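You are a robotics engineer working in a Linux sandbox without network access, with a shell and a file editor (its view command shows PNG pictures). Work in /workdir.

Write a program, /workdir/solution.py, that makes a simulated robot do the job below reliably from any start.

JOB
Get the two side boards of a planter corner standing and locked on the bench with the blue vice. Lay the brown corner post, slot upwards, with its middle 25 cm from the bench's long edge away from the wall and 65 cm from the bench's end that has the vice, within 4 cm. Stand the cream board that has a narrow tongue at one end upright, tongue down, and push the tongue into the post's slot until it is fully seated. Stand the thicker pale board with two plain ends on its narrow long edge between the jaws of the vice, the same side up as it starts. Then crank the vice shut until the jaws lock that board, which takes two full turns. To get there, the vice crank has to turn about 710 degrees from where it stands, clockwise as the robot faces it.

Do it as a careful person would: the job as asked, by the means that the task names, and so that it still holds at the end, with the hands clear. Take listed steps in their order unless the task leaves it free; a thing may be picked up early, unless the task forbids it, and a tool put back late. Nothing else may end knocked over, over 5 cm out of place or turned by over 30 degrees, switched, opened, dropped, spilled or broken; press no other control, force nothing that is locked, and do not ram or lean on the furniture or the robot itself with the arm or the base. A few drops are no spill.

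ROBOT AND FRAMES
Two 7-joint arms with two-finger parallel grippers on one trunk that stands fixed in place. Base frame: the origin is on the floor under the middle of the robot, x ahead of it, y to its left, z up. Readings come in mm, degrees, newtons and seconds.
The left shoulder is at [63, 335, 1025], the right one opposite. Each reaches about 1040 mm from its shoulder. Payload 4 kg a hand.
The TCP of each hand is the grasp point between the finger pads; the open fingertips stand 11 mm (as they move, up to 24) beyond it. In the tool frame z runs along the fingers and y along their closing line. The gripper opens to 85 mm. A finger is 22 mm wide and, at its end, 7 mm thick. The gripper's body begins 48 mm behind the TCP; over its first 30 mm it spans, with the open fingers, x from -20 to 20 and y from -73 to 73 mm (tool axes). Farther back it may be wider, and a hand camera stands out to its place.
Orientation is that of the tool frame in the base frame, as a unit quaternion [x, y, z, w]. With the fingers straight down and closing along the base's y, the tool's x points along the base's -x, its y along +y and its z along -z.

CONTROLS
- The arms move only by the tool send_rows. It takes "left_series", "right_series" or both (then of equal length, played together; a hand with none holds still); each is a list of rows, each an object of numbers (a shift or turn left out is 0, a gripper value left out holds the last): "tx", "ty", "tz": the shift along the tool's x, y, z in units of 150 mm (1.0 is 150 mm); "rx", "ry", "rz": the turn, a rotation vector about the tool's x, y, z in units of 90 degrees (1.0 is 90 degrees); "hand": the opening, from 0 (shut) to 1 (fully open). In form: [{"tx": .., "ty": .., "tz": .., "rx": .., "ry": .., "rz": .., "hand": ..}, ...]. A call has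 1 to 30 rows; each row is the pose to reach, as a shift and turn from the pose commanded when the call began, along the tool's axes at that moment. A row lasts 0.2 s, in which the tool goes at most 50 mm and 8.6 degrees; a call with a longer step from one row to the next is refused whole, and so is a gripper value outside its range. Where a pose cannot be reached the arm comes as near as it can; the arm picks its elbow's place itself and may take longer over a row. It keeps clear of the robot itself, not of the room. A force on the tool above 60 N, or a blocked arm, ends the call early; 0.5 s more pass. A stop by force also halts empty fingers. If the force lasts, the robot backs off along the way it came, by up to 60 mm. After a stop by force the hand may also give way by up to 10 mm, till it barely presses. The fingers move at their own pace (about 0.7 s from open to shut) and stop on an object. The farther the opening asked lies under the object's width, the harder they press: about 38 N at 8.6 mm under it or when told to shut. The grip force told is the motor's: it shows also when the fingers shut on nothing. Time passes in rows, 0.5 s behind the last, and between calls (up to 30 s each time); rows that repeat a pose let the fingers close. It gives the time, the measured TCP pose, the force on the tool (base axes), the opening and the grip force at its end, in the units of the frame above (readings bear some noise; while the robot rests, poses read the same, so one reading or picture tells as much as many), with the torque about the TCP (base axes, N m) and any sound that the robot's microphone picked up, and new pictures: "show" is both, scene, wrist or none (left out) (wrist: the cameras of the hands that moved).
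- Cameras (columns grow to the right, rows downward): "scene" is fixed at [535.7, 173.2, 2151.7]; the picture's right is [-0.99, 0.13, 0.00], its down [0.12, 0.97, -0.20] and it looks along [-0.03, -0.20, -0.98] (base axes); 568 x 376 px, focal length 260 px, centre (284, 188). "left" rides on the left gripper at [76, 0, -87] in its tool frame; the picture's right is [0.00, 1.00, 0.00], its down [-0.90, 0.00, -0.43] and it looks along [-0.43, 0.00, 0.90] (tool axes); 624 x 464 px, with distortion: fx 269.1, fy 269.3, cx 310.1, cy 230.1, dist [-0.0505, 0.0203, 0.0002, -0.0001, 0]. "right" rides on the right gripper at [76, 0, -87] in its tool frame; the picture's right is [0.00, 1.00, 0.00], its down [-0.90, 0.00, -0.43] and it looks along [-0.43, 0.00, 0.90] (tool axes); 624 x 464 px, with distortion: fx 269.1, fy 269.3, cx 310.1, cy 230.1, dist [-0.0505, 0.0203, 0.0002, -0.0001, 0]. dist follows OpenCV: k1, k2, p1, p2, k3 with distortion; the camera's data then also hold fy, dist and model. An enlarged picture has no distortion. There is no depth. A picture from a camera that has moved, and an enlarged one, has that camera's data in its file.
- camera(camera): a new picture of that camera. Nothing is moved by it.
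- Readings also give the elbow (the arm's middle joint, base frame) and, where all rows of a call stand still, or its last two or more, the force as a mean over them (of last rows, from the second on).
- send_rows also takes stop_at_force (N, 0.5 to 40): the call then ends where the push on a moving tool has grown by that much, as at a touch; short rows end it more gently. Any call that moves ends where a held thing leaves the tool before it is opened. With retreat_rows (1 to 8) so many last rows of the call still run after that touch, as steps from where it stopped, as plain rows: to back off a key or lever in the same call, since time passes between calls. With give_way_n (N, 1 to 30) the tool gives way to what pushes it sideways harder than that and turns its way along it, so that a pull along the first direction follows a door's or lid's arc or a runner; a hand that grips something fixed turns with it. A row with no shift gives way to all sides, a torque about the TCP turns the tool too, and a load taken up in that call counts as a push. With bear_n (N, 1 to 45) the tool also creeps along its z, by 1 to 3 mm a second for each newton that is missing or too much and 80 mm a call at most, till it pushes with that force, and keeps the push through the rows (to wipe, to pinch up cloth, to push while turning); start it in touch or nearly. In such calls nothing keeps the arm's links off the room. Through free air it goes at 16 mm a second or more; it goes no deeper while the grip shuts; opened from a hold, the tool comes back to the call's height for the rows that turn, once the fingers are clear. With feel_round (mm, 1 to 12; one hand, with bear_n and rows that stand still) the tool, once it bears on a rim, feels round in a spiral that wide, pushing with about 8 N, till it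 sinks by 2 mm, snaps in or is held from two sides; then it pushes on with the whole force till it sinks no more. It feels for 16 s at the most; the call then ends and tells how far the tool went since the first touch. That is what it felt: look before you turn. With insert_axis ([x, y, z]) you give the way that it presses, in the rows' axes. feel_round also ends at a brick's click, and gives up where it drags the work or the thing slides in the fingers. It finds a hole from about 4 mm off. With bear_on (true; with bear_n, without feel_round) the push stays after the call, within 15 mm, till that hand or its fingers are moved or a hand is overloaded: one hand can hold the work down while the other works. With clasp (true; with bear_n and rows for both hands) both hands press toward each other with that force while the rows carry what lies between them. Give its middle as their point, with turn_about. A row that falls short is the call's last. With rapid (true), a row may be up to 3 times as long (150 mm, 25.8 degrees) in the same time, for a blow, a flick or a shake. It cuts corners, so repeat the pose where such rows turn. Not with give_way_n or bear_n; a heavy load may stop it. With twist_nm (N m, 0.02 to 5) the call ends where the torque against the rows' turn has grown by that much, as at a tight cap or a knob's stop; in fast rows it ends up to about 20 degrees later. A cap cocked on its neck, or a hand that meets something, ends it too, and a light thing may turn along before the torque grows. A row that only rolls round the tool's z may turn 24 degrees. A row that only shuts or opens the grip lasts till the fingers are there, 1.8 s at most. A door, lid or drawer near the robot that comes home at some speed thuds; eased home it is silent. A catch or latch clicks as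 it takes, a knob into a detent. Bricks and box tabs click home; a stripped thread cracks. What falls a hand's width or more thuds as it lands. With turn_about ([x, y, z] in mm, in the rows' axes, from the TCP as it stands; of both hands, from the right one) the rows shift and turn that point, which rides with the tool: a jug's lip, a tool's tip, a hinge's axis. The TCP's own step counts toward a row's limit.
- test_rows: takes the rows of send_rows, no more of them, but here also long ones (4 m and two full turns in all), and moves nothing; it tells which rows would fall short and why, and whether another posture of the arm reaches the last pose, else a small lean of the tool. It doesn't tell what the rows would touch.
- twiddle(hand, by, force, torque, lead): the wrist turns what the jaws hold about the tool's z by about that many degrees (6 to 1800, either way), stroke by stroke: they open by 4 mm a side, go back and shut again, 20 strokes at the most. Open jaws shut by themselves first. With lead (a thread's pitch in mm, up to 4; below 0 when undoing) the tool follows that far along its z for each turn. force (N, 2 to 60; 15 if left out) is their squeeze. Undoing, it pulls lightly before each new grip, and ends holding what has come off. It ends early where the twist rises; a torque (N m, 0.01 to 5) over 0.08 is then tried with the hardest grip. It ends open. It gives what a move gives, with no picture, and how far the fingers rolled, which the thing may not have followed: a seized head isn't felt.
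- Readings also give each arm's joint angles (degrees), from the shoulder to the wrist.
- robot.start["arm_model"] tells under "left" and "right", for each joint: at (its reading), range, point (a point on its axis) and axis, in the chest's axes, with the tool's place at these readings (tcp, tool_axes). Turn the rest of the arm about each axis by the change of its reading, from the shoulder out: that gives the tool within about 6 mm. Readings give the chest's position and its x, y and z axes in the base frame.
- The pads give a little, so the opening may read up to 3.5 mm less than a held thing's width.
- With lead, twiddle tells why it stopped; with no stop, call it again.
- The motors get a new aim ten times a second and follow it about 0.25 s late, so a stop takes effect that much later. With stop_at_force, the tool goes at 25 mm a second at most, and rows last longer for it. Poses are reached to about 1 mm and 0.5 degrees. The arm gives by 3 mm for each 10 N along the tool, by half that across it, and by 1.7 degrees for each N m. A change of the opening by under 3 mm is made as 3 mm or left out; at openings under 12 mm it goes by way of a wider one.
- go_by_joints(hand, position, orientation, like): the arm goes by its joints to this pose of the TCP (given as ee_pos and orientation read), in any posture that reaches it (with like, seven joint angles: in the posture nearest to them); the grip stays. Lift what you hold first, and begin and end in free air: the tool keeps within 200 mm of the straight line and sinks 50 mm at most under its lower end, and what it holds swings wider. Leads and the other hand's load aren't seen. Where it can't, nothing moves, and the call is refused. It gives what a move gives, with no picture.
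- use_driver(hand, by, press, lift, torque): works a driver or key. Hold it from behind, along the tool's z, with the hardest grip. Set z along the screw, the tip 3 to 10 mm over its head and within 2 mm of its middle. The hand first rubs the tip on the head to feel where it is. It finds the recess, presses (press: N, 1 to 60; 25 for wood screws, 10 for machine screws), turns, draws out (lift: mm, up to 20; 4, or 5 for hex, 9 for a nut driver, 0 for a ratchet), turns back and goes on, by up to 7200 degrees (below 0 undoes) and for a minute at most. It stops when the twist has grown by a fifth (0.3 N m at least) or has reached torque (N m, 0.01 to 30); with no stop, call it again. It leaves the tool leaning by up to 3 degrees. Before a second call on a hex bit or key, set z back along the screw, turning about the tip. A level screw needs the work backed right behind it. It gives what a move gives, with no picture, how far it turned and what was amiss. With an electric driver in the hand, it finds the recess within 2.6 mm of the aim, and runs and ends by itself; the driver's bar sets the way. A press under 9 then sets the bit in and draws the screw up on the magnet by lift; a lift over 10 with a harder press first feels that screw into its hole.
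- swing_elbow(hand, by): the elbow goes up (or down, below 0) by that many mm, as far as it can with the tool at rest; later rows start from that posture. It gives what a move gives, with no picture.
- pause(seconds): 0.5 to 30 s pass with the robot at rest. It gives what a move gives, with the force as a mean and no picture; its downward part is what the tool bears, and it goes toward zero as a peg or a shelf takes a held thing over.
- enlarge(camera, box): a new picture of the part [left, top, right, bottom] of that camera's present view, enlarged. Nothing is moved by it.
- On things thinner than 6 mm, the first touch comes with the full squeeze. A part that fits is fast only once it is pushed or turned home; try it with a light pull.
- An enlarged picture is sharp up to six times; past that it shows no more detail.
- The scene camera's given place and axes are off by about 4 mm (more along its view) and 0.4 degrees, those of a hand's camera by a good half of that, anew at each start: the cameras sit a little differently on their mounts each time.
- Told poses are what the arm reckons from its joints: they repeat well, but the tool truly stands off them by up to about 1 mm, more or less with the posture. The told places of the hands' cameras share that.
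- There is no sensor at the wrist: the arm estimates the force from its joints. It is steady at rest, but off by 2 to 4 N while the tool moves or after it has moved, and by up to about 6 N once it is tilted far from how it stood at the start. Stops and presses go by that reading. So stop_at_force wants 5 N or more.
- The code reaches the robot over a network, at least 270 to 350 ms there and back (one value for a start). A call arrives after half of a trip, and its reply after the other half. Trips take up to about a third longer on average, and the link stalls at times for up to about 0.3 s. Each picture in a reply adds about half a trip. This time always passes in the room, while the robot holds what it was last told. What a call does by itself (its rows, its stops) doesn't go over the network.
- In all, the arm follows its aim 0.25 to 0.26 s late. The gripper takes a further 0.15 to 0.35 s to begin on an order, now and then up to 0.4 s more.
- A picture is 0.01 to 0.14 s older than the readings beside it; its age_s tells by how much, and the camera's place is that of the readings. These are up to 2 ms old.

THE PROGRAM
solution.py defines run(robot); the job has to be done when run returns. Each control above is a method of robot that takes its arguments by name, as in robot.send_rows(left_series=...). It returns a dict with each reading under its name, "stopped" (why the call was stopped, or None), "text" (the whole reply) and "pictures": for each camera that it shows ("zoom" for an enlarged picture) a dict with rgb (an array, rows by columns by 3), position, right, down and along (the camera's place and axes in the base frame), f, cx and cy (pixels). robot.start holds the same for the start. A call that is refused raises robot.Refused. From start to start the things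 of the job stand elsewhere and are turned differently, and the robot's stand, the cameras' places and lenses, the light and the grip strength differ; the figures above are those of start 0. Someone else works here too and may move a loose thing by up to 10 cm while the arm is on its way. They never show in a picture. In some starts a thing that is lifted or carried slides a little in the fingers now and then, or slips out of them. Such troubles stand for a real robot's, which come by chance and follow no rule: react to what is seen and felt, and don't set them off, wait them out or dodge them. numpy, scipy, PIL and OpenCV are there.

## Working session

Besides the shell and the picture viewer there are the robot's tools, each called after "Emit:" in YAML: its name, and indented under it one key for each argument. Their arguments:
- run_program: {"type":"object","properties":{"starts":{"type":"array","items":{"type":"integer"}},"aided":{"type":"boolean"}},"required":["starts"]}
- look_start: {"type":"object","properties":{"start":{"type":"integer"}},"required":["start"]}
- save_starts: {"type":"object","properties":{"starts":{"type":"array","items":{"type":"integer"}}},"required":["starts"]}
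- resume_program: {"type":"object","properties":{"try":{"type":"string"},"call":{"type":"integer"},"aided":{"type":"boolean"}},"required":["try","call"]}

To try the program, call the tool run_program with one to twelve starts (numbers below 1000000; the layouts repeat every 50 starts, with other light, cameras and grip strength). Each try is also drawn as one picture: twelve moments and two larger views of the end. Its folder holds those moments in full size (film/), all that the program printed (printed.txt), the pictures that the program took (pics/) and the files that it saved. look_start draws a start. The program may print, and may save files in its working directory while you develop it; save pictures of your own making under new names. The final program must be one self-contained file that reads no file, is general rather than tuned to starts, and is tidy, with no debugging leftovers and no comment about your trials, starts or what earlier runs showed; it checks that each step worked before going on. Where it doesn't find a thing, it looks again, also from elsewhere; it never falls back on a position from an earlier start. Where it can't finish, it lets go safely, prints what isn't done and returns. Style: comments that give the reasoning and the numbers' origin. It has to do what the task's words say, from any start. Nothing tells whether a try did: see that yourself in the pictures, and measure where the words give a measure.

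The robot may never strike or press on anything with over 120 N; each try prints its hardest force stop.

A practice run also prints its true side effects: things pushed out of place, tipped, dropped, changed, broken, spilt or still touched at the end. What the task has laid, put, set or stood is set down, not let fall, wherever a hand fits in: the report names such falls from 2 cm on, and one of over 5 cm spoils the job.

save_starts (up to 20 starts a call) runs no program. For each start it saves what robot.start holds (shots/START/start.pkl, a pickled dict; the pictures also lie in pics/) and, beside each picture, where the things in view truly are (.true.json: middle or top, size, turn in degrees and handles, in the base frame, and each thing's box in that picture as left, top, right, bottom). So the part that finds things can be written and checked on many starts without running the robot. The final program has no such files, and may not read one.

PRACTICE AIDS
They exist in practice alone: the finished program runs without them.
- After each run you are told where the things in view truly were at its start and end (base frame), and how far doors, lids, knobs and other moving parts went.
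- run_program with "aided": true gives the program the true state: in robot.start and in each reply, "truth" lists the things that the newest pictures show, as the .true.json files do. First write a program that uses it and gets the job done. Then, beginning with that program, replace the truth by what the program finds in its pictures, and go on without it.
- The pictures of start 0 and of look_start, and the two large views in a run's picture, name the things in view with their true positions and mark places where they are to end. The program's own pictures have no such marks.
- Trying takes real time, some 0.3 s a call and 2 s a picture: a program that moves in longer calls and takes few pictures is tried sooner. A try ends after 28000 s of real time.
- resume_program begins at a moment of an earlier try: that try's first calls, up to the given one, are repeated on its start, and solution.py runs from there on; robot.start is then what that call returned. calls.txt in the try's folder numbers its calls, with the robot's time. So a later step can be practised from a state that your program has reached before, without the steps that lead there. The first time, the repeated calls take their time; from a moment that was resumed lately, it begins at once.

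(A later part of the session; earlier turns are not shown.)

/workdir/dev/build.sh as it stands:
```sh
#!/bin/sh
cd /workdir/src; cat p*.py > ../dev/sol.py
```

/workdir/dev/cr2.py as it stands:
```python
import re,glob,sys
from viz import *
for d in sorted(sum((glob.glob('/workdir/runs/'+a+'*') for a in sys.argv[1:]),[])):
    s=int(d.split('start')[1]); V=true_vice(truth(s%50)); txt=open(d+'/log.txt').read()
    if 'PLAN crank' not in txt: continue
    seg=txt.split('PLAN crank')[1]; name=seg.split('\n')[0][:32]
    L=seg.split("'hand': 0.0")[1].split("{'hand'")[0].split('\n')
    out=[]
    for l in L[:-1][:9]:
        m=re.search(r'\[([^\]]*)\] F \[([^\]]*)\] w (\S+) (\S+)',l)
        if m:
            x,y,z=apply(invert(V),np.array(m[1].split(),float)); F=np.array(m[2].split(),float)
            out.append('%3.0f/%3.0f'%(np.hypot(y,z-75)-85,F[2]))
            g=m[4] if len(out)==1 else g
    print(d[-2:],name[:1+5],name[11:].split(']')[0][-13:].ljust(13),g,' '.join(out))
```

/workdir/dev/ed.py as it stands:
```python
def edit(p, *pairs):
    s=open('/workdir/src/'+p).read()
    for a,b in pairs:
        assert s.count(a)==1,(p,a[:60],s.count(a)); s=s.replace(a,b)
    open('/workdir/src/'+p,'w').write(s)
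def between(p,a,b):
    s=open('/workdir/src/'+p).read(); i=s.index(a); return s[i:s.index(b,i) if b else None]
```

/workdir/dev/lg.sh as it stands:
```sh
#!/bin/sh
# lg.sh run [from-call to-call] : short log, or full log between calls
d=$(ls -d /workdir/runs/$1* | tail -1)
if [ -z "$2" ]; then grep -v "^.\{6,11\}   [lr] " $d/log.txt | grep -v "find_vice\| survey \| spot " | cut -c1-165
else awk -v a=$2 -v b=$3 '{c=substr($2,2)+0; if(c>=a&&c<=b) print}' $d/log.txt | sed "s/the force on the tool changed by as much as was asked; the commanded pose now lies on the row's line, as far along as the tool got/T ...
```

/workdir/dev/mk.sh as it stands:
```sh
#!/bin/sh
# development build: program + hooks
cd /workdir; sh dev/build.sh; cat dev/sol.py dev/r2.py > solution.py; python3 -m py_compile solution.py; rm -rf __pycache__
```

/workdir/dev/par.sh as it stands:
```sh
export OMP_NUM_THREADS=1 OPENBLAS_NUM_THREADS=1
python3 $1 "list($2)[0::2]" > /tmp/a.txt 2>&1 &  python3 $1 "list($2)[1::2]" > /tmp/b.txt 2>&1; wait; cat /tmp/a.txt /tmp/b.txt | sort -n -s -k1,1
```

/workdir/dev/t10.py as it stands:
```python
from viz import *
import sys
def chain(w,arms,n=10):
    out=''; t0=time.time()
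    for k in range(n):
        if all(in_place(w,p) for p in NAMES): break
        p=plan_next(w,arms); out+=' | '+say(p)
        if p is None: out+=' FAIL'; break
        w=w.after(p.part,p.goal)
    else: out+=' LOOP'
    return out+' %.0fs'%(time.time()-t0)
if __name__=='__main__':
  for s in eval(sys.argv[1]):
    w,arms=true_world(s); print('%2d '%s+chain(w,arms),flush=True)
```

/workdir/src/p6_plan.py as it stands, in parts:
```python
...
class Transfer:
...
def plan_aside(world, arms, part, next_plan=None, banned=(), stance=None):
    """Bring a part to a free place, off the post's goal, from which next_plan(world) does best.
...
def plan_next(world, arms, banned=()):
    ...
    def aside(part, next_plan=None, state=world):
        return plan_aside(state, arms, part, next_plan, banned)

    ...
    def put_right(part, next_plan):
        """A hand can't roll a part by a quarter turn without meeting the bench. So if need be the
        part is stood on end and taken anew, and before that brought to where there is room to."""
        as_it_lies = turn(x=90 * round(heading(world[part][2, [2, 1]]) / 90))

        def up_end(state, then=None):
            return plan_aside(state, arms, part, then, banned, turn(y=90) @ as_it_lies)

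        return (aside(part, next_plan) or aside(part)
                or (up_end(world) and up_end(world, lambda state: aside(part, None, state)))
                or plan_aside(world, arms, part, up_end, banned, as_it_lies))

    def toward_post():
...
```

```bash
cd /workdir/dev; python3 cr2.py 027; for s in 36 1 32; do grep XPLAN ../runs/027_start$s/log.txt; done; sh lg.sh 027_start39 | head -48 | cut -c1-140
```

```text
t1  left  , -0.0, -0.91 40.6   6/  1  -3/  8   1/-10  -1/ -6  11/ 12  -3/  9   0/-14  -1/-12  13/ 10
32  left  , -0.0, -0.91 31.5   6/  1  -1/  9  -0/ -2  -3/ -3  10/  5  -1/  7  -2/ -9  -3/ -9  14/  7
36  left   -0.31, -0.85 44.6   7/ -1  -1/  6  -5/ -1   1/ -7   9/  5  -1/  5  -5/  0   2/ -7  15/  8
39  left  , -0.0, -0.91 38.6   6/  0  -2/  8  -0/ -4  -2/ -1  12/ 12  -2/  8  -1/-12  -2/ -9  13/ 13
   51 c15 XPLAN plbL2.6 t-30 x5 h80 END
  130 c39 XPLAN -
   46 c12 XPLAN -
   50 c15 XPLAN plbL2.0 t30 x-5 h76 END
  134 c39 XPLAN -
   51 c16 XPLAN plbL1.4 t15 x-3 h71 END
   97 c21 fit 6 track plain sup 0.80 ends 0.85 by [-0.2  1.9  0. ] [ 0.   0.  -0.1] err [0.1 1.2 0. ] yaw 0.2 tilt 0/0.0
  103 c25 fit 7 track plain sup 0.79 ends 0.88 by [-0.6 -0.   0. ] [0.  0.  0.1] err [0.7 1.2 0. ] yaw 0.3 tilt 0/0.0
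  124 c34 fit 8 track plain sup 0.65 ends 0.67 by [ 0.  -1.  -0.7] [ 0.5  0.  -0. ] err [2.1 0.8 0. ] yaw -14.1 tilt 90/90.0
  135 c38 XPLAN plbL2.2 t90 x-1 l-90 h0
  160 c43 fit 10 track plain sup 0.79 ends 0.91 by [ 0.  -0.7  2.6] [-0.3  0.   0. ] err [-0.1  2.5  0. ] yaw -13.8 tilt 90/90.0
  165 c47 fit 11 track plain sup 0.77 ends 0.91 by [ 0.   0.4 -0. ] [ 0.1  0.  -0. ] err [-0.2  2.1  0. ] yaw -14.0 tilt 90/90.0
  186 c56 fit 12 track plain sup 0.80 ends 0.83 by [-1.9  0.   0.8] [ 0.  -0.6 -0. ] err [-0.2  1.8  0.5] yaw 0.3 tilt 90/90.0
  196 c60 PLAN plbL1.8 t-90 x1 l90 h92 END 158s
  246 c65 fit 14 track plain sup 0.85 ends 0.89 by [ 3.2  0.  -1.5] [ 0.  -0.1 -0. ] err [ 0.4 -1.7  0.5] yaw 0.2 tilt 90/90.0
  251 c69 fit 15 track plain sup 0.83 ends 0.90 by [-0.1  0.   0.1] [-0. -0. -0.] err [ 0.3 -1.6  0.5] yaw 0.2 tilt 90/90.0
  260 c72 ## Trying again: the left hand was stopped (stopped in row 3 (left hand): the held thing left the tool; the commanded pose is now 
  295 c87 fit 17 track plain sup 0.94 ends 0.92 by [0.5 0.  0.6] [-0. -0.  0.] err [1.4 3.  0.5] yaw 34.1 tilt 90/90.0
  295 c87 PLAN plbL3.1 t90 x-4 l-90 h84 END 160s
  340 c92 fit 20 track plain sup 0.79 ends 0.89 by [-0.6  0.   1.4] [-0. -0.  0.] err [-0.1  2.8  0.5] yaw 34.2 tilt 90/90.0
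  346 c96 fit 21 track plain sup 0.78 ends 0.89 by [ 0.1 -0.  -0.2] [ 0.  0. -0.] err [0.1 2.8 0.5] yaw 34.2 tilt 90/90.0
  367 c105 fit 22 track plain sup 0.71 ends 0.67 by [ 0.  -2.2  0.6] [-1.4 -0.   0. ] err [-1.6  2.1  0. ] yaw -88.5 tilt 90/90.0
  380 c109 PLAN plbL2.5 t15 x-3 h6 9s
  413 c114 fit 24 track plain sup 0.68 ends 0.52 by [ 0.   1.8 -1.9] [-0.1 -0.   0. ] err [1.  2.3 0. ] yaw -88.4 tilt 90/90.0
  419 c118 fit 25 track plain sup 0.76 ends nan by [0.  0.  0.3] [-0. -0.  0.] err [0.9 2.  0. ] yaw -88.4 tilt 90/90.0
  440 c127 fit 26 track plain sup 0.78 ends 0.87 by [5.1 1.3 0. ] [ 0.  0. -0.] err [ 0.8 -0.5  0. ] yaw -0.6 tilt 0/0.0
  452 c131 PLAN pobL1.1 t0 x0 h0 6s
  478 c136 fit 28 track post sup 0.86 ends 0.61 by [-0.8  0.9  0. ] [ 0.   0.  -0.3] err [-1.3  1.6  0.5] yaw -0.1 tilt 0/0.0
  483 c140 fit 29 track post sup 0.83 ends 0.95 by [-0.6 -0.2  0. ] [ 0.  0. -0.] err [-0.8  1.2  0.5] yaw -0.1 tilt 0/0.0
  502 c149 fit 30 track post sup 0.89 ends 0.64 by [0.7 1.2 0. ] [ 0.   0.  -0.2] err [1.3 2.2 0.5] yaw -0.4 tilt 0/0.0
  512 c153 PLAN toSL0.8 t35 x-15 h137 0s
  534 c158 fit 32 track tongued sup 0.76 ends 0.75 by [-0.7  2.6  0. ] [0.  0.  0.1] err [-0.7 -0.2  0. ] yaw -0.4 tilt 0/0.0
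  540 c162 fit 33 track tongued sup 0.76 ends 0.75 by [ 0.3 -0.1  0. ] [ 0.  0. -0.] err [-1.1 -0.2  0. ] yaw -0.4 tilt 0/0.0
  547 c165 fit 34 track tongued sup 0.83 ends 0.89 by [-0.9 -0.1  0. ] [0.  0.  0.1] err [-0.2  0.2  0. ] yaw -0.3 tilt 0/0.0
  552 c167 ## Trying again: the left hand was stopped (stopped in row 11 (left hand): the held thing left the tool; the commanded pose is no
  572 c176 fit 36 track post sup 0.94 ends 0.88 by [-0.2  0.7  0. ] [0.  0.  0.1] err [0.7 2.5 0.5] yaw -0.3 tilt 0/0.0
  586 c185 fit 37 track tongued sup 0.96 ends 0.94 by [-0.1  0.3 -0. ] [0.  0.  0.2] err [-0.1  2.7  0. ] yaw -0.3 tilt 0/0.0
  586 c185 PLAN tobL0.9 t0 x0 h0 1s
  618 c190 fit 40 track tongued sup 0.76 ends 0.75 by [-0.7  2.8 -0. ] [-0. -0. -0.] err [-0.2 -0.2  0. ] yaw -0.3 tilt 0/0.0
  624 c194 fit 41 track tongued sup 0.81 ends 0.86 by [-0.5  0.1 -0. ] [0. 0. 0.] err [ 0.3 -0.5  0. ] yaw -0.2 tilt 0/0.0
  642 c203 fit 42 track tongued sup 0.78 ends 0.78 by [0.2 0.7 0. ] [ 0.   0.  -0.1] err [-0.8  0.5  0. ] yaw -0.4 tilt 0/0.0
  650 c207 PLAN toSL1.0 t35 x-15 h135 1s
  670 c212 fit 44 track tongued sup 0.76 ends 0.72 by [ 0.5 -0.1  0. ] [0.  0.  0.1] err [-1.  1.  0.] yaw -0.3 tilt 0/0.0
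  676 c216 fit 45 track tongued sup 0.78 ends 0.82 by [0.1 0.1 0. ] [0.  0.  0.1] err [-1.1  1.1  0. ] yaw -0.2 tilt 0/0.0
  683 c219 fit 46 track tongued sup 0.79 ends 0.77 by [-0.7 -0.   0. ] [ 0.  0. -0.] err [-0.7  0.5  0. ] yaw -0.2 tilt 0/0.0
  688 c221 ## Trying again: the left hand was stopped (stopped in row 8 (left hand): the held thing left the tool; the commanded pose is now
  709 c231 fit 48 track post sup 0.94 ends 0.89 by [0.3 0.3 0. ] [0.  0.  0.1] err [0.7 2.9 0.5] yaw -0.3 tilt 0/0.0
  722 c240 fit 49 track tongued sup 0.94 ends 0.92 by [-0.4  0.6 -0. ] [ 0.  -0.  -0.3] err [-0.6  2.6  0. ] yaw -0.4 tilt 0/0.0
  722 c240 PLAN tobL0.8 t0 x0 h0 1s
  756 c245 fit 52 track tongued sup 0.76 ends 0.76 by [-1.9  2.3 -0. ] [ 0.  -0.  -0.2] err [-0.1 -0.4  0. ] yaw -0.6 tilt 0/0.0
  762 c249 fit 53 track tongued sup 0.80 ends 0.85 by [ 0.2 -0.1  0. ] [-0.  0.  0.] err [-0.3 -0.2  0. ] yaw -0.6 tilt 0/0.0
  781 c258 fit 54 track tongued sup 0.78 ends 0.80 by [ 1.6 -0.3  0. ] [ 0.   0.  -0.1] err [-0.4  1.   0. ] yaw -0.5 tilt 0/0.0
  789 c262 PLAN toSL1.6 t25 x-14 h128 0s
```

View /workdir/runs/027_start39/film.png

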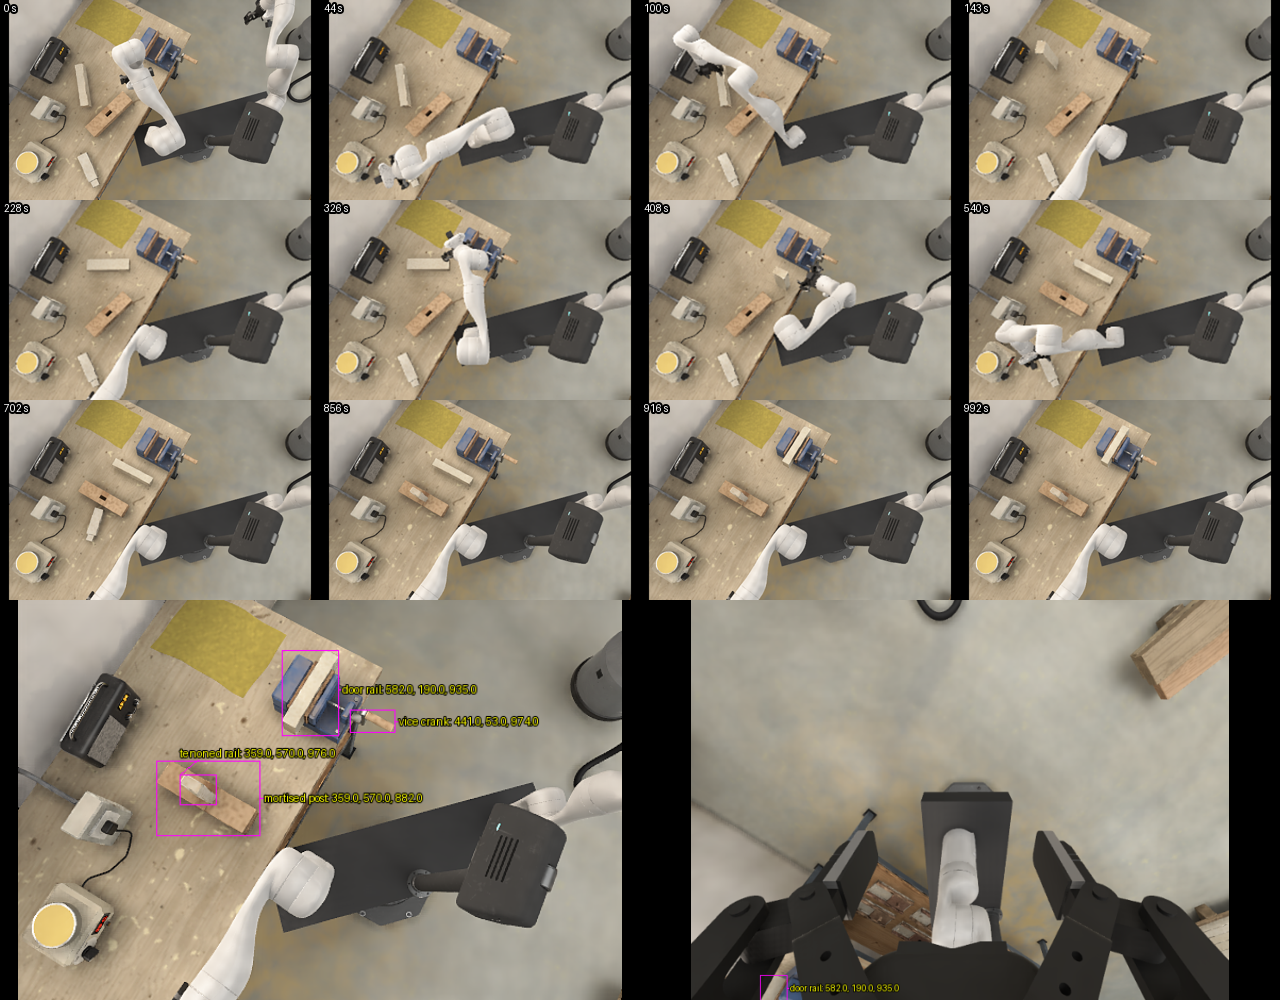

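```bash
cd /workdir/dev; sh mk.sh; sh par.sh t31.py "[1,13,*range(14,40),0,2,3,4,5,11]" > /tmp/t31.txt 2>&1; sh par.sh t10.py "range(40)" > /tmp/t10.txt 2>&1; echo done
```

```text
Still running in the background as job /tmp/bash_jobs.1000/e2aa8cc09a97 (pid 8702).
```

```bash
cat /tmp/t31.txt 2>/dev/null | cut -c1-170; echo ---; cat /tmp/a.txt /tmp/b.txt | sort -n | cut -c1-170; ps aux | grep "t31\|t10" | grep -v grep | wc -l
```

```text
---
  1 [450 527]  | plbL4.4 t180 l90 h0 | plbL0.5 t180 l90 h0 | plbL3.5 t-90 l90 h97 END | plbL2.8 t-45 h26 | plVL0.9 t0 h60 443s
  2 [ 51 478]  | plbL1.1 t90 l-90 h90 END | plbL2.5 t30 h8 | plVR0.5 t0 h45 70s
  4 [195 431]  | plbL1.5 t-90 l90 h0 END | plbR1.8 t-15 h6 | plVR0.7 t0 h45 67s
 11 [289 396]  | plbR2.6 t90 l90 h11 END | plbL3.8 t45 h64 | plVR1.4 t30 h60 61s
 13 [187 432]  | plbL2.3 t0 l-90 h0 | plbL2.4 t90 l90 h94 END | plbL2.1 t15 h6 | plVL0.9 t0 h45 378s
 14 [ 64 499]  | plbR1.3 t90 l90 h127 END | plbR2.7 t45 h7 | plVR0.6 t0 h45 54s
 15 [329 497]  | plbR1.3 t-90 l-90 h0 | plbL2.5 t-90 l-90 h130 END | plbL3.1 t-30 h9 | plVR1.0 t0 h60 107s
 16 [ 60 480]  | plbR1.3 t90 l-90 h33 END | plbR2.4 t30 h8 | plVR1.4 t15 h60 112s
 17 [309 455]  | plbR6.0 t-90 l-90 h174 END | plbR4.6 t-30 h88 | plVR0.8 t0 h60 215s
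 18 [263 438]  | plbL1.7 t90 l90 h95 END | plbL2.0 t30 h7 | plVL0.9 t0 h60 180s
 19 [238 433]  | plbR5.4 t90 l-90 h108 END | plbR5.2 t45 h118 | plVR1.0 t0 h45 138s
 20 [394 483]  | plbL1.8 t180 l90 drag h0 | plbL0.4 t180 l90 h0 | plbL0.6 t180 l90 h0 | plbL0.4 t180 l90 h0 | plbL0.6 t180 l90 h0 | plbL0.4 t180 l90 h0 | plbL0.6 t180 l90
 21 [281 471]  | plbL3.5 t-90 l90 h22 END | plbL4.2 t-45 h6 | plVL0.9 t0 h60 123s
 22 [228 514]  | plbR2.0 t-90 l-90 h0 | plbL5.0 t-90 l-90 h120 END | plbR3.2 t-30 h7 | plVR0.8 t0 h30 156s
 23 [ 87 455]  | plbR1.3 t90 l-90 h70 END | plbR3.0 t30 h33 | plVR0.7 t0 h45 103s
 25 [400 415]  | plbL0.4 t0 l-90 h0 | plbL0.6 t0 l-90 h0 | plbL2.7 t-90 l90 h97 END | plbL2.7 t-45 h11 | plVL0.7 t0 h45 640s
 27 [185 457]  | plbL1.5 t90 l-90 h45 END | plbL2.3 t15 h8 | plVR0.5 t0 h45 123s
 29 [ 48 465]  | plbR0.9 t-90 l90 h90 END | plbR3.4 t-45 h7 | plVR0.8 t0 h60 80s
 31 [244 478]  | plbR2.9 t-90 l90 drag h0 | plbL4.5 t-90 l-90 h133 END | plbL3.3 t-45 h7 | plVR1.6 t-45 h60 251s
 33 [ 59 496]  | plbR1.3 t-90 l90 h92 END | plbR3.3 t-30 h9 | plVR0.7 t0 h30 87s
 35 [356 472]  | plbR5.1 t90 l90 h122 END | plbR2.0 t15 h7 | plVR0.6 t0 h45 164s
 37 [338 423]  | plbR5.6 t90 l90 h109 END | plbR6.6 t90 l90 h39 END | plbR5.3 t45 h32 | plVR0.7 t0 h45 221s
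 39 [181 508]  | plbL2.6 t90 l-90 drag h0 | plbL3.2 t90 l-90 h138 END | plbL3.3 t30 h6 | plVL1.0 t0 h60 220s
2
```

```bash
cd /workdir/dev; kill -- -$(cat /tmp/bash_jobs.1000/e2aa8cc09a97/pid); pkill -f t31.py; sleep 1; pkill -f t10.py; cat > /tmp/e.py <<'EOF'
import sys; sys.path.insert(0,'/workdir/dev')
from ed import *
edit('p6_plan.py',
('''        return (aside(part, next_plan) or aside(part)
                or (up_end(world) and up_end(world, lambda state: aside(part, None, state)))
                or plan_aside(world, arms, part, up_end, banned, as_it_lies))
''','''        if plan := aside(part, next_plan) or aside(part):
            return plan
        if plan := up_end(world):
            return up_end(world, lambda state: aside(part, None, state)) or plan
        return plan_aside(world, arms, part, up_end, banned, as_it_lies)
'''))
EOF
python3 /tmp/e.py; sh mk.sh; sed -i 's/def chain(w,arms,n=10)/def chain(w,arms,n=8)/' t10.py; sh par.sh t31.py "[1,20,13,24,25,26,28,30,32,34,36,38,0,3,5,6,7,8,9,10]" > /tmp/t31.txt 2>&1; echo done
```

```text
Still running in the background as job /tmp/bash_jobs.1000/a3a0c994a4e1 (pid 9247).
```

```bash
sleep 570; cat /tmp/a.txt /tmp/b.txt | sort -n | cut -c1-220
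```

```text
  0 [289 510]  | plbR2.6 t-90 l-90 h0 | plbL3.4 t-90 l-90 h148 END | plbR2.4 t-30 h8 | plVR0.7 t0 h60 182s
  1 [450 527]  | plbL4.4 t180 l90 h0 | plbL1.7 t90 l90 h89 END | plbL4.1 t90 l-90 h0 END | plbL2.1 t15 h6 | plVL0.9 t0 h60 299s
  3 [  9 867]  | plbL1.0 t-90 l-90 h90 END | plbL2.2 t-15 h7 | plVR2.0 t-45 h60 108s
  5 [431 497]  | plbR2.8 t-90 l90 h0 | plbR2.5 t-90 l-90 h93 END | plbR2.1 t-90 l-90 h0 END | plbR2.3 t-30 h7 | plVR1.0 t0 h60 232s
  6 [203 468]  | plbR2.3 t-90 l-90 h89 END | plbR2.2 t-15 h6 | plVR1.0 t0 h60 49s
  8 [ 73 470]  | plbR1.2 t90 l-90 h91 END | plbR3.2 t45 h7 | plVR0.7 t0 h45 91s
 10 [237 451]  | plbR1.8 t-90 l90 h71 END | plbR1.2 t-90 l-90 h0 END | plbL2.7 t-30 h7 | plVR1.1 t0 h60 171s
 13 [187 432]  | plbL1.7 t90 l90 h13 END | plbL1.4 t90 l90 h0 END | plbL4.0 t90 l90 h0 END | plbL2.5 t15 h7 | plVL0.9 t0 h45 493s
 20 [394 483]  | plbL1.8 t180 l90 drag h0 | plbL1.8 t90 l90 h93 END | plbL2.6 t90 l90 h0 END | plbL3.2 t45 h5 | plVL0.8 t0 h45 298s
 24 [443 504]  | plbL2.0 t90 l-90 h123 END | plbL4.1 t90 l-90 h0 END | plbL3.5 t30 h6 | plVL0.7 t0 h60 195s
 25 [400 415]  | plbL1.5 t-90 l-90 h91 END | plbL2.8 t-90 l90 h0 END | plbL2.7 t-30 h7 | plVL0.9 t0 h45 258s
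 26 [405 487]  | plbL0.9 t180 l-90 h0 | plbL1.3 t90 l90 h89 END | plbL2.3 t45 h16 | plVL0.9 t0 h60 118s
 28 [ 72 441]  | plbR1.3 t90 l-90 h0 END | plbR4.6 t30 h9 | plVR0.8 t0 h30 68s
 30 [ 82 444]  | plbL2.8 t-90 l90 h37 END | plbL2.1 t-30 h7 | plVL0.8 t0 h60 196s
 32 [ 52 541]  | plbL2.2 t90 l90 h123 END | plbL2.3 t15 h8 | plVR0.7 t0 h60 43s
 34 [419 452]  | plbR3.9 t90 l-90 h0 | plbL1.7 t90 l-90 h95 END | plbL2.2 t15 h8 | plVR0.5 t0 h45 158s
 36 [240 472]  | plbR2.3 t0 l-90 drag h0 | plbL2.7 t90 l-90 h133 END | plbL2.8 t15 h8 | plVR0.7 t0 h60 220s
 38 [ 43 546]  | plbL1.1 t90 l-90 h90 END | plbL1.8 t15 h6 | plVL1.1 t-15 h45 72s
```

```bash
cd /workdir/dev; sleep 120; cat /tmp/t31.txt | wc -l; grep -c "FAIL\|LOOP" /tmp/t31.txt; (sh par.sh t10.py "range(40)" > /tmp/t10.txt 2>&1 &); sleep 440; cat /tmp/a.txt /tmp/b.txt | wc -l; grep -h "FAIL\|LOOP" /tmp/a.txt /tmp/b.txt
```

```text
0
0
38
```

```bash
cd /workdir/dev; sleep 60; wc -l /tmp/t10.txt; grep -c "FAIL\|LOOP" /tmp/t10.txt /tmp/t31.txt; ps aux | grep "t31\|t10" | grep -v grep | wc -l; awk '{print NF}' /tmp/t10.txt | sort -n | tail -1; sh mk.sh
```

```text
40 /tmp/t10.txt
/tmp/t10.txt:0
/tmp/t31.txt:0
0
24
```

Emit:
run_program:
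  starts: [53,54,55,56,57,50,86,70,74,88]
  aided: true

```text
start 53: the program ran to its end; ended at 911 s after 330 calls; force stops 0; side effects: none; picture: runs/028_start53/film.png
truly, at the start (base frame, mm): mortised post middle [660.0, -73.0, 882.0], turned -75.0 degrees; joinery bench top top [880.0, 450.0, 850.0], turned -90.0 degrees; tenoned rail middle [747.0, 261.0, 865.0], turned 166.0 degrees; mortise top [660.0, -73.0, 875.0], turned -75.0 degrees; door rail middle [886.0, -54.0, 885.0], turned 136.0 degrees; vice jaws top [636.0, -330.0, 900.0], turned -90.0 degrees; vice crank middle [449.0, -330.0, 974.0], turned to 0.0 degrees (shut 0.0, open 1800.0); vice jaw middle [586.0, -330.0, 930.0], slid to 0.0 (shut 0.0, open 50.0)
truly, at the end (base frame, mm): mortised post middle [756.0, 97.0, 882.0], turned -30.0 degrees; tenoned rail middle [756.0, 97.0, 976.0], turned 134.0 degrees; mortise top [756.0, 97.0, 875.0], turned -30.0 degrees; door rail middle [646.0, -327.0, 935.0], turned -90.0 degrees; vice jaws top [636.0, -330.0, 900.0], turned -90.0 degrees; vice crank middle [449.0, -325.0, 974.0], turned to 713.9 degrees (shut 0.0, open 1800.0)
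truly, parts that move: vice crank turns from 0 (shut) to 1800 (open) degrees: 0 at the start, 0 to 713.9 on the way, 713.9 at the end; vice jaw slides from 0 (shut) to 50 (open) mm: 0 at the start, 0 to 19.8 on the way, 19.8 at the end; radio volume knob turns from 0 (shut) to 270 (open) degrees: 0 at the start, 0 to 0 on the way, 0 at the end; radio tuning knob turns from 0 (shut) to 270 (open) degrees: 0 at the start, 0 to 0 on the way, 0 at the end; wax warmer switch turns from 0 (shut) to 90 (open) degrees: 0 at the start, 0 to 0 on the way, 0 at the end
Trying again: the left hand was stopped (stopped in row 5 (left hand): the held thing left the tool; the commanded pose is now the measured one).
Trying again: the slot is not to be seen under the tongue.
Trying again: the tongue does not go down into the slot.
The job is done.
plbL4.5 t-45 x8 h60 | pobL4.9 t-30 x1 h0 | pobL4.9 t-30 x1 h0 | tobL6.1 t0 x30 h30 | toSR1.7 t25 x-14 h130 | tobL0.7 t0 x0 h0 | toSR1.3 t25 x-14 h131 | toSR1.5 t35 x-15 h137 | plVR1.6 t-30 x5 h60 | crank left 0.6 [0.42, -0.31, -0.85] sim 910 s, 330 calls, 72 pics

start 54: the program ran to its end; ended at 781 s after 263 calls; force stops 0; side effects: vice rail tipped; picture: runs/028_start54/film.png
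truly, at the start (base frame, mm): mortised post middle [677.0, 329.0, 882.0], turned -83.0 degrees; joinery bench top top [830.0, 550.0, 850.0], turned -90.0 degrees; tenoned rail middle [634.0, 633.0, 865.0], turned -57.0 degrees; mortise top [677.0, 329.0, 875.0], turned -83.0 degrees; door rail middle [856.0, 159.0, 885.0], turned 121.0 degrees; vice jaws top [586.0, -230.0, 900.0], turned -90.0 degrees; vice crank middle [399.0, -230.0, 974.0], turned to 0.0 degrees (shut 0.0, open 1800.0); vice jaw middle [536.0, -230.0, 930.0], slid to 0.0 (shut 0.0, open 50.0)
truly, at the end (base frame, mm): mortised post middle [707.0, 198.0, 882.0], turned -60.0 degrees; joinery bench top top [830.0, 550.0, 850.0], turned -90.0 degrees; tenoned rail middle [707.0, 198.0, 976.0], turned 77.0 degrees; mortise top [707.0, 198.0, 875.0], turned -60.0 degrees; door rail middle [661.0, -31.0, 980.0], turned 132.0 degrees; vice jaws top [586.0, -230.0, 900.0], turned -90.0 degrees; vice crank middle [399.0, -230.0, 974.0], turned to 0.0 degrees (shut 0.0, open 1800.0); wax warmer plug middle [878.0, 410.0, 980.0], turned -90.0 degrees; wax warmer cord middle [861.0, 479.0, 870.0]
truly, parts that move: vice crank turns from 0 (shut) to 1800 (open) degrees: 0 at the start, 0 to 0 on the way, 0 at the end; vice jaw slides from 0 (shut) to 50 (open) mm: 0 at the start, 0 to 0 on the way, 0 at the end; wax warmer switch turns from 0 (shut) to 90 (open) degrees: 0 at the start, 0 to 0 on the way, 0 at the end; radio volume knob turns from 0 (shut) to 270 (open) degrees: 0 at the start, 0 to 0 on the way, 0 at the end; radio tuning knob turns from 0 (shut) to 270 (open) degrees: 0 at the start, 0 to 0 on the way, 0 at the end
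Trying again: the left hand was stopped (stopped in row 3 (left hand): the held thing left the tool; the commanded pose is now the measured one).
Trying again: the left hand was stopped (stopped in row 7 (left hand): the held thing left the tool; the commanded pose is now the measured one).
Trying again: the right hand was stopped (stopped in row 10 (right hand): the held thing left the tool; the commanded pose is now the measured one).
Trying again: the right hand was stopped (stopped in row 7 (right hand): the held thing left the tool; the commanded pose is now the measured one).
Trying again: the plain board is not where it was.
Giving up: the plain board is nowhere to be seen.
Not done: stand the plain board in the vice, lock the vice.
pobL6.1 t-15 x0 h0 | plbL4.6 t-45 x8 h30 | toSL1.0 t35 x-15 h140 | toSL1.8 t25 x-14 h134 | toSL2.1 t25 x-14 h133 | plVR0.9 t0 x0 h45 | plVR0.8 t0 x0 h44 | plbR1.4 t-90 x1 l-90 h68 END sim 780 s, 263 calls, 67 pics

start 55: the program ran to its end; ended at 378 s after 132 calls; force stops 0; side effects: none; picture: runs/028_start55/film.png
truly, at the start (base frame, mm): mortised post middle [660.0, -120.0, 882.0], turned -169.0 degrees; joinery bench top top [780.0, 450.0, 850.0], turned -90.0 degrees; tenoned rail middle [695.0, 336.0, 865.0], turned 119.0 degrees; mortise top [660.0, -120.0, 875.0], turned -169.0 degrees; door rail middle [865.0, 30.0, 885.0], turned -168.0 degrees; vice jaws top [536.0, -330.0, 900.0], turned -90.0 degrees; vice crank middle [349.0, -330.0, 974.0], turned to 0.0 degrees (shut 0.0, open 1800.0); vice jaw middle [486.0, -330.0, 930.0], slid to 0.0 (shut 0.0, open 50.0)
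truly, at the end (base frame, mm): mortised post middle [655.0, 101.0, 882.0], turned -165.0 degrees; joinery bench top top [780.0, 450.0, 850.0], turned -90.0 degrees; tenoned rail middle [655.0, 101.0, 976.0], turned -89.0 degrees; door rail middle [546.0, -329.0, 935.0], turned -90.0 degrees; vice crank middle [349.0, -325.0, 974.0], turned to 714.1 degrees (shut 0.0, open 1800.0)
truly, parts that move: vice crank turns from 0 (shut) to 1800 (open) degrees: 0 at the start, 0 to 714.1 on the way, 714.1 at the end; vice jaw slides from 0 (shut) to 50 (open) mm: 0 at the start, 0 to 19.8 on the way, 19.8 at the end; radio tuning knob turns from 0 (shut) to 270 (open) degrees: 0 at the start, 0 to 0 on the way, 0 at the end; radio volume knob turns from 0 (shut) to 270 (open) degrees: 0 at the start, 0 to 0 on the way, 0 at the end; wax warmer switch turns from 0 (shut) to 90 (open) degrees: 0 at the start, 0 to 0 on the way, 0 at the end
The job is done.
pobR5.2 t30 x-1 h30 | tobL1.2 t0 x0 h0 | toSL1.3 t35 x-15 h139 | plVR2.3 t45 x-8 h60 | crank left 0.8 [0.42, -0.58, -0.69] sim 377 s, 132 calls, 26 pics

start 56: the program ran to its end; ended at 547 s after 184 calls; force stops 0; side effects: none; picture: runs/028_start56/film.png
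truly, at the start (base frame, mm): mortised post middle [574.0, -142.0, 882.0], turned -124.0 degrees; joinery bench top top [780.0, 350.0, 850.0], turned -90.0 degrees; tenoned rail middle [524.0, 403.0, 865.0], turned 62.0 degrees; mortise top [574.0, -142.0, 875.0], turned -124.0 degrees; door rail middle [918.0, -193.0, 885.0], turned 85.0 degrees; vice jaws top [536.0, -430.0, 900.0], turned -90.0 degrees; vice crank middle [349.0, -430.0, 974.0], turned to 0.0 degrees (shut 0.0, open 1800.0); vice jaw middle [486.0, -430.0, 930.0], slid to 0.0 (shut 0.0, open 50.0)
truly, at the end (base frame, mm): mortised post middle [654.0, 2.0, 882.0], turned -150.0 degrees; joinery bench top top [780.0, 350.0, 850.0], turned -90.0 degrees; tenoned rail middle [654.0, 2.0, 976.0], turned 5.0 degrees; mortise top [654.0, 2.0, 875.0], turned -150.0 degrees; door rail middle [546.0, -429.0, 935.0], turned 90.0 degrees; vice jaws top [536.0, -430.0, 900.0], turned -90.0 degrees; vice crank middle [349.0, -426.0, 974.0], turned to 714.8 degrees (shut 0.0, open 1800.0)
truly, parts that move: vice crank turns from 0 (shut) to 1800 (open) degrees: 0 at the start, 0 to 714.8 on the way, 714.8 at the end; vice jaw slides from 0 (shut) to 50 (open) mm: 0 at the start, 0 to 19.9 on the way, 19.9 at the end; wax warmer switch turns from 0 (shut) to 90 (open) degrees: 0 at the start, 0 to 0 on the way, 0 at the end; radio tuning knob turns from 0 (shut) to 270 (open) degrees: 0 at the start, 0 to 0 on the way, 0 at the end; radio volume knob turns from 0 (shut) to 270 (open) degrees: 0 at the start, 0 to 0 on the way, 0 at the end; disc drawer slides from 0 (shut) to 359 (open) mm: 0 at the start, 0 to 0 on the way, 0 at the end
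Trying again: the right hand was stopped (stopped in row 8 (right hand): the held thing left the tool; the commanded pose is now the measured one).
Trying again: the right hand was stopped (stopped in row 5 (right hand): the held thing left the tool; the commanded pose is now the measured one).
The job is done.
plbR6.8 t30 x-5 l35 h2 | pobR1.3 t15 x0 h0 | pobR1.2 t15 x0 h0 | toSL0.9 t35 x-15 h137 | plVR1.5 t15 x-3 h60 | plVR1.3 t15 x-3 h59 | crank right 0.9 [0.42, 0.78, -0.45] sim 546 s, 184 calls, 39 pics

start 57: the program ran to its end; ended at 406 s after 149 calls; force stops 0; side effects: none; picture: runs/028_start57/film.png
truly, at the start (base frame, mm): mortised post middle [500.0, 76.0, 882.0], turned -83.0 degrees; joinery bench top top [830.0, 500.0, 850.0], turned -90.0 degrees; tenoned rail middle [505.0, 601.0, 865.0], turned 88.0 degrees; mortise top [500.0, 76.0, 875.0], turned -83.0 degrees; door rail middle [703.0, 84.0, 885.0], turned -23.0 degrees; vice jaws top [586.0, -280.0, 900.0], turned -90.0 degrees; vice crank middle [399.0, -280.0, 974.0], turned to 0.0 degrees (shut 0.0, open 1800.0); vice jaw middle [536.0, -280.0, 930.0], slid to 0.0 (shut 0.0, open 50.0)
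truly, at the end (base frame, mm): mortised post middle [703.0, 148.0, 882.0], turned -164.0 degrees; joinery bench top top [830.0, 500.0, 850.0], turned -90.0 degrees; tenoned rail middle [703.0, 148.0, 976.0], turned 106.0 degrees; door rail middle [596.0, -280.0, 935.0], turned 90.0 degrees; vice crank middle [399.0, -275.0, 974.0], turned to 714.2 degrees (shut 0.0, open 1800.0)
truly, parts that move: vice crank turns from 0 (shut) to 1800 (open) degrees: 0 at the start, 0 to 714.3 on the way, 714.2 at the end; vice jaw slides from 0 (shut) to 50 (open) mm: 0 at the start, 0 to 19.8 on the way, 19.8 at the end; radio volume knob turns from 0 (shut) to 270 (open) degrees: 0 at the start, 0 to 0 on the way, 0 at the end; radio tuning knob turns from 0 (shut) to 270 (open) degrees: 0 at the start, 0 to 0 on the way, 0 at the end; wax warmer switch turns from 0 (shut) to 90 (open) degrees: 0 at the start, 0 to 0 on the way, 0 at the end
Trying again: the hand lost the crank after 355 degrees.
The job is done.
plbR1.8 t-45 x8 h0 | pobL1.3 t15 x0 h0 | toSL0.7 t35 x-15 h139 | plVR1.7 t-30 x5 h60 | crank left 0.6 [0.42, -0.31, -0.85] | crank left 0.8 [0.42, -0.58, -0.69] sim 405 s, 148 calls, 28 pics

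start 50: the program ran to its end; ended at 379 s after 138 calls; force stops 0; side effects: none; picture: runs/028_start50/film.png
truly, at the start (base frame, mm): mortised post middle [518.0, 122.0, 882.0], turned -98.0 degrees; joinery bench top top [830.0, 500.0, 850.0], turned -90.0 degrees; tenoned rail middle [686.0, 471.0, 865.0], turned 115.0 degrees; mortise top [518.0, 122.0, 875.0], turned -98.0 degrees; door rail middle [768.0, -23.0, 885.0], turned -133.0 degrees; vice jaws top [586.0, -280.0, 900.0], turned -90.0 degrees; vice crank middle [399.0, -280.0, 974.0], turned to 0.0 degrees (shut 0.0, open 1800.0); vice jaw middle [536.0, -280.0, 930.0], slid to 0.0 (shut 0.0, open 50.0)
truly, at the end (base frame, mm): mortised post middle [706.0, 155.0, 882.0], turned -134.0 degrees; joinery bench top top [830.0, 500.0, 850.0], turned -90.0 degrees; tenoned rail middle [706.0, 155.0, 976.0], turned 136.0 degrees; door rail middle [596.0, -278.0, 935.0], turned -90.0 degrees; vice crank middle [399.0, -275.0, 974.0], turned to 714.1 degrees (shut 0.0, open 1800.0)
truly, parts that move: vice crank turns from 0 (shut) to 1800 (open) degrees: 0 at the start, 0 to 714.1 on the way, 714.1 at the end; vice jaw slides from 0 (shut) to 50 (open) mm: 0 at the start, 0 to 19.8 on the way, 19.8 at the end; wax warmer switch turns from 0 (shut) to 90 (open) degrees: 0 at the start, 0 to 0 on the way, 0 at the end; radio volume knob turns from 0 (shut) to 270 (open) degrees: 0 at the start, 0 to 0 on the way, 0 at the end; radio tuning knob turns from 0 (shut) to 270 (open) degrees: 0 at the start, 0 to 0 on the way, 0 at the end
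The job is done.
pobL4.5 t15 x0 h0 | tobL0.9 t0 x0 h0 | toSL0.9 t35 x-15 h139 | plVR1.4 t30 x-5 h60 | crank left 0.6 [0.42, -0.31, -0.85] sim 378 s, 138 calls, 26 pics

start 86: the program ran to its end; ended at 518 s after 185 calls; force stops 0; side effects: none; picture: runs/028_start86/film.png
truly, at the start (base frame, mm): mortised post middle [495.0, 8.0, 882.0], turned 88.0 degrees; joinery bench top top [830.0, 500.0, 850.0], turned -90.0 degrees; tenoned rail middle [689.0, 459.0, 865.0], turned -141.0 degrees; mortise top [495.0, 8.0, 875.0], turned 88.0 degrees; door rail middle [778.0, 187.0, 885.0], turned -15.0 degrees; vice jaws top [586.0, -280.0, 900.0], turned -90.0 degrees; vice crank middle [399.0, -280.0, 974.0], turned to 0.0 degrees (shut 0.0, open 1800.0); vice jaw middle [536.0, -280.0, 930.0], slid to 0.0 (shut 0.0, open 50.0)
truly, at the end (base frame, mm): mortised post middle [704.0, 153.0, 882.0], turned 30.0 degrees; joinery bench top top [830.0, 500.0, 850.0], turned -90.0 degrees; tenoned rail middle [704.0, 153.0, 976.0], turned 120.0 degrees; door rail middle [596.0, -277.0, 935.0], turned 90.0 degrees; vice crank middle [399.0, -275.0, 974.0], turned to 714.3 degrees (shut 0.0, open 1800.0)
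truly, parts that move: vice crank turns from 0 (shut) to 1800 (open) degrees: 0 at the start, 0 to 714.3 on the way, 714.3 at the end; vice jaw slides from 0 (shut) to 50 (open) mm: 0 at the start, 0 to 19.8 on the way, 19.8 at the end; wax warmer switch turns from 0 (shut) to 90 (open) degrees: 0 at the start, 0 to 0 on the way, 0 at the end; radio volume knob turns from 0 (shut) to 270 (open) degrees: 0 at the start, 0 to 0 on the way, 0 at the end; radio tuning knob turns from 0 (shut) to 270 (open) degrees: 0 at the start, 0 to 0 on the way, 0 at the end
Trying again: the plain board is not where it was.
The job is done.
plbL1.8 t-30 x5 h0 | plbL1.4 t-30 x5 h0 | pobL4.6 t15 x0 h0 | tobL1.3 t0 x0 h0 | toSL1.6 t35 x-15 h142 | plVR1.7 t-30 x5 h60 | crank left 0.6 [0.42, -0.31, -0.85] sim 518 s, 185 calls, 37 pics

start 70: the program ran to its end; ended at 376 s after 142 calls; force stops 0; side effects: none; picture: runs/028_start70/film.png
truly, at the start (base frame, mm): mortised post middle [211.0, 514.0, 882.0], turned -39.0 degrees; joinery bench top top [233.0, 940.0, 850.0], turned -45.0 degrees; tenoned rail middle [131.0, 812.0, 865.0], turned -145.0 degrees; mortise top [211.0, 514.0, 875.0], turned -39.0 degrees; door rail middle [602.0, 655.0, 885.0], turned 101.0 degrees; vice jaws top [612.0, 216.0, 900.0], turned -45.0 degrees; vice crank middle [480.0, 84.0, 974.0], turned to 0.0 degrees (shut 0.0, open 1800.0); vice jaw middle [577.0, 181.0, 930.0], slid to 0.0 (shut 0.0, open 50.0)
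truly, at the end (base frame, mm): mortised post middle [391.0, 605.0, 882.0], turned 0.0 degrees; joinery bench top top [233.0, 940.0, 850.0], turned -45.0 degrees; tenoned rail middle [390.0, 605.0, 976.0], turned -85.0 degrees; mortise top [391.0, 605.0, 875.0], turned 0.0 degrees; door rail middle [618.0, 225.0, 935.0], turned -45.0 degrees; vice jaws top [612.0, 216.0, 900.0], turned -45.0 degrees; vice crank middle [476.0, 88.0, 974.0], turned to 713.8 degrees (shut 0.0, open 1800.0)
truly, parts that move: vice crank turns from 0 (shut) to 1800 (open) degrees: 0 at the start, 0 to 713.8 on the way, 713.8 at the end; vice jaw slides from 0 (shut) to 50 (open) mm: 0 at the start, 0 to 19.8 on the way, 19.8 at the end; wax warmer switch turns from 0 (shut) to 90 (open) degrees: 0 at the start, 0 to 0 on the way, 0 at the end; radio volume knob turns from 0 (shut) to 270 (open) degrees: 0 at the start, 0 to 0 on the way, 0 at the end; radio tuning knob turns from 0 (shut) to 270 (open) degrees: 0 at the start, 0 to 0 on the way, 0 at the end
The job is done.
pobL4.7 t0 x0 h0 | tobL1.9 t0 x0 h0 | toSL1.1 t35 x-15 h142 | plVL1.8 t0 x0 h60 | crank left 0.5 [0.42, -0.0, -0.91] sim 375 s, 142 calls, 26 pics

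start 74: the program ran to its end; ended at 348 s after 128 calls; force stops 0; side effects: none; picture: runs/028_start74/film.png
truly, at the start (base frame, mm): mortised post middle [345.0, 437.0, 882.0], turned -78.0 degrees; joinery bench top top [198.0, 905.0, 850.0], turned -45.0 degrees; tenoned rail middle [163.0, 714.0, 865.0], turned -107.0 degrees; mortise top [345.0, 437.0, 875.0], turned -78.0 degrees; door rail middle [548.0, 667.0, 885.0], turned 53.0 degrees; vice jaws top [577.0, 181.0, 900.0], turned -45.0 degrees; vice crank middle [445.0, 49.0, 974.0], turned to 0.0 degrees (shut 0.0, open 1800.0); vice jaw middle [542.0, 146.0, 930.0], slid to 0.0 (shut 0.0, open 50.0)
truly, at the end (base frame, mm): mortised post middle [356.0, 570.0, 882.0], turned -120.0 degrees; joinery bench top top [198.0, 905.0, 850.0], turned -45.0 degrees; tenoned rail middle [356.0, 570.0, 976.0], turned -29.0 degrees; door rail middle [583.0, 189.0, 935.0], turned 135.0 degrees; vice crank middle [441.0, 52.0, 974.0], turned to 714.2 degrees (shut 0.0, open 1800.0)
truly, parts that move: vice crank turns from 0 (shut) to 1800 (open) degrees: 0 at the start, 0 to 714.2 on the way, 714.2 at the end; vice jaw slides from 0 (shut) to 50 (open) mm: 0 at the start, 0 to 19.8 on the way, 19.8 at the end; radio volume knob turns from 0 (shut) to 270 (open) degrees: 0 at the start, 0 to 0 on the way, 0 at the end; radio tuning knob turns from 0 (shut) to 270 (open) degrees: 0 at the start, 0 to 0 on the way, 0 at the end
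The job is done.
pobL4.4 t0 x0 h0 | tobL1.4 t0 x0 h0 | toSL1.5 t25 x-14 h135 | plVL1.0 t0 x0 h60 | crank left 0.5 [0.42, -0.0, -0.91] sim 347 s, 128 calls, 26 pics

start 88: the program ran to its end; ended at 415 s after 148 calls; force stops 0; side effects: none; picture: runs/028_start88/film.png
truly, at the start (base frame, mm): mortised post middle [527.0, 497.0, 882.0], turned 133.0 degrees; joinery bench top top [304.0, 940.0, 850.0], turned -45.0 degrees; tenoned rail middle [333.0, 789.0, 865.0], turned -80.0 degrees; mortise top [527.0, 497.0, 875.0], turned 133.0 degrees; door rail middle [573.0, 746.0, 885.0], turned -111.0 degrees; vice jaws top [683.0, 216.0, 900.0], turned -45.0 degrees; vice crank middle [551.0, 84.0, 974.0], turned to 0.0 degrees (shut 0.0, open 1800.0)
truly, at the end (base frame, mm): mortised post middle [464.0, 604.0, 882.0], turned -180.0 degrees; joinery bench top top [304.0, 940.0, 850.0], turned -45.0 degrees; tenoned rail middle [463.0, 604.0, 976.0], turned 71.0 degrees; mortise top [464.0, 604.0, 875.0], turned -180.0 degrees; door rail middle [690.0, 223.0, 935.0], turned 135.0 degrees; vice crank middle [547.0, 88.0, 974.0], turned to 714.2 degrees (shut 0.0, open 1800.0)
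truly, parts that move: vice crank turns from 0 (shut) to 1800 (open) degrees: 0 at the start, 0 to 714.2 on the way, 714.2 at the end; vice jaw slides from 0 (shut) to 50 (open) mm: 0 at the start, 0 to 19.8 on the way, 19.8 at the end; radio volume knob turns from 0 (shut) to 270 (open) degrees: 0 at the start, 0 to 0 on the way, 0 at the end; radio tuning knob turns from 0 (shut) to 270 (open) degrees: 0 at the start, 0 to 0 on the way, 0 at the end; wax warmer switch turns from 0 (shut) to 90 (open) degrees: 0 at the start, 0 to 0 on the way, 0 at the end
The job is done.
plbL2.6 t15 x-3 h20 | pobL4.3 t0 x0 h0 | tobL1.5 t0 x0 h0 | toSL1.3 t25 x-14 h136 | plVL1.0 t15 x-3 h60 | crank left 0.5 [0.42, -0.0, -0.91] sim 414 s, 148 calls, 30 pics
```

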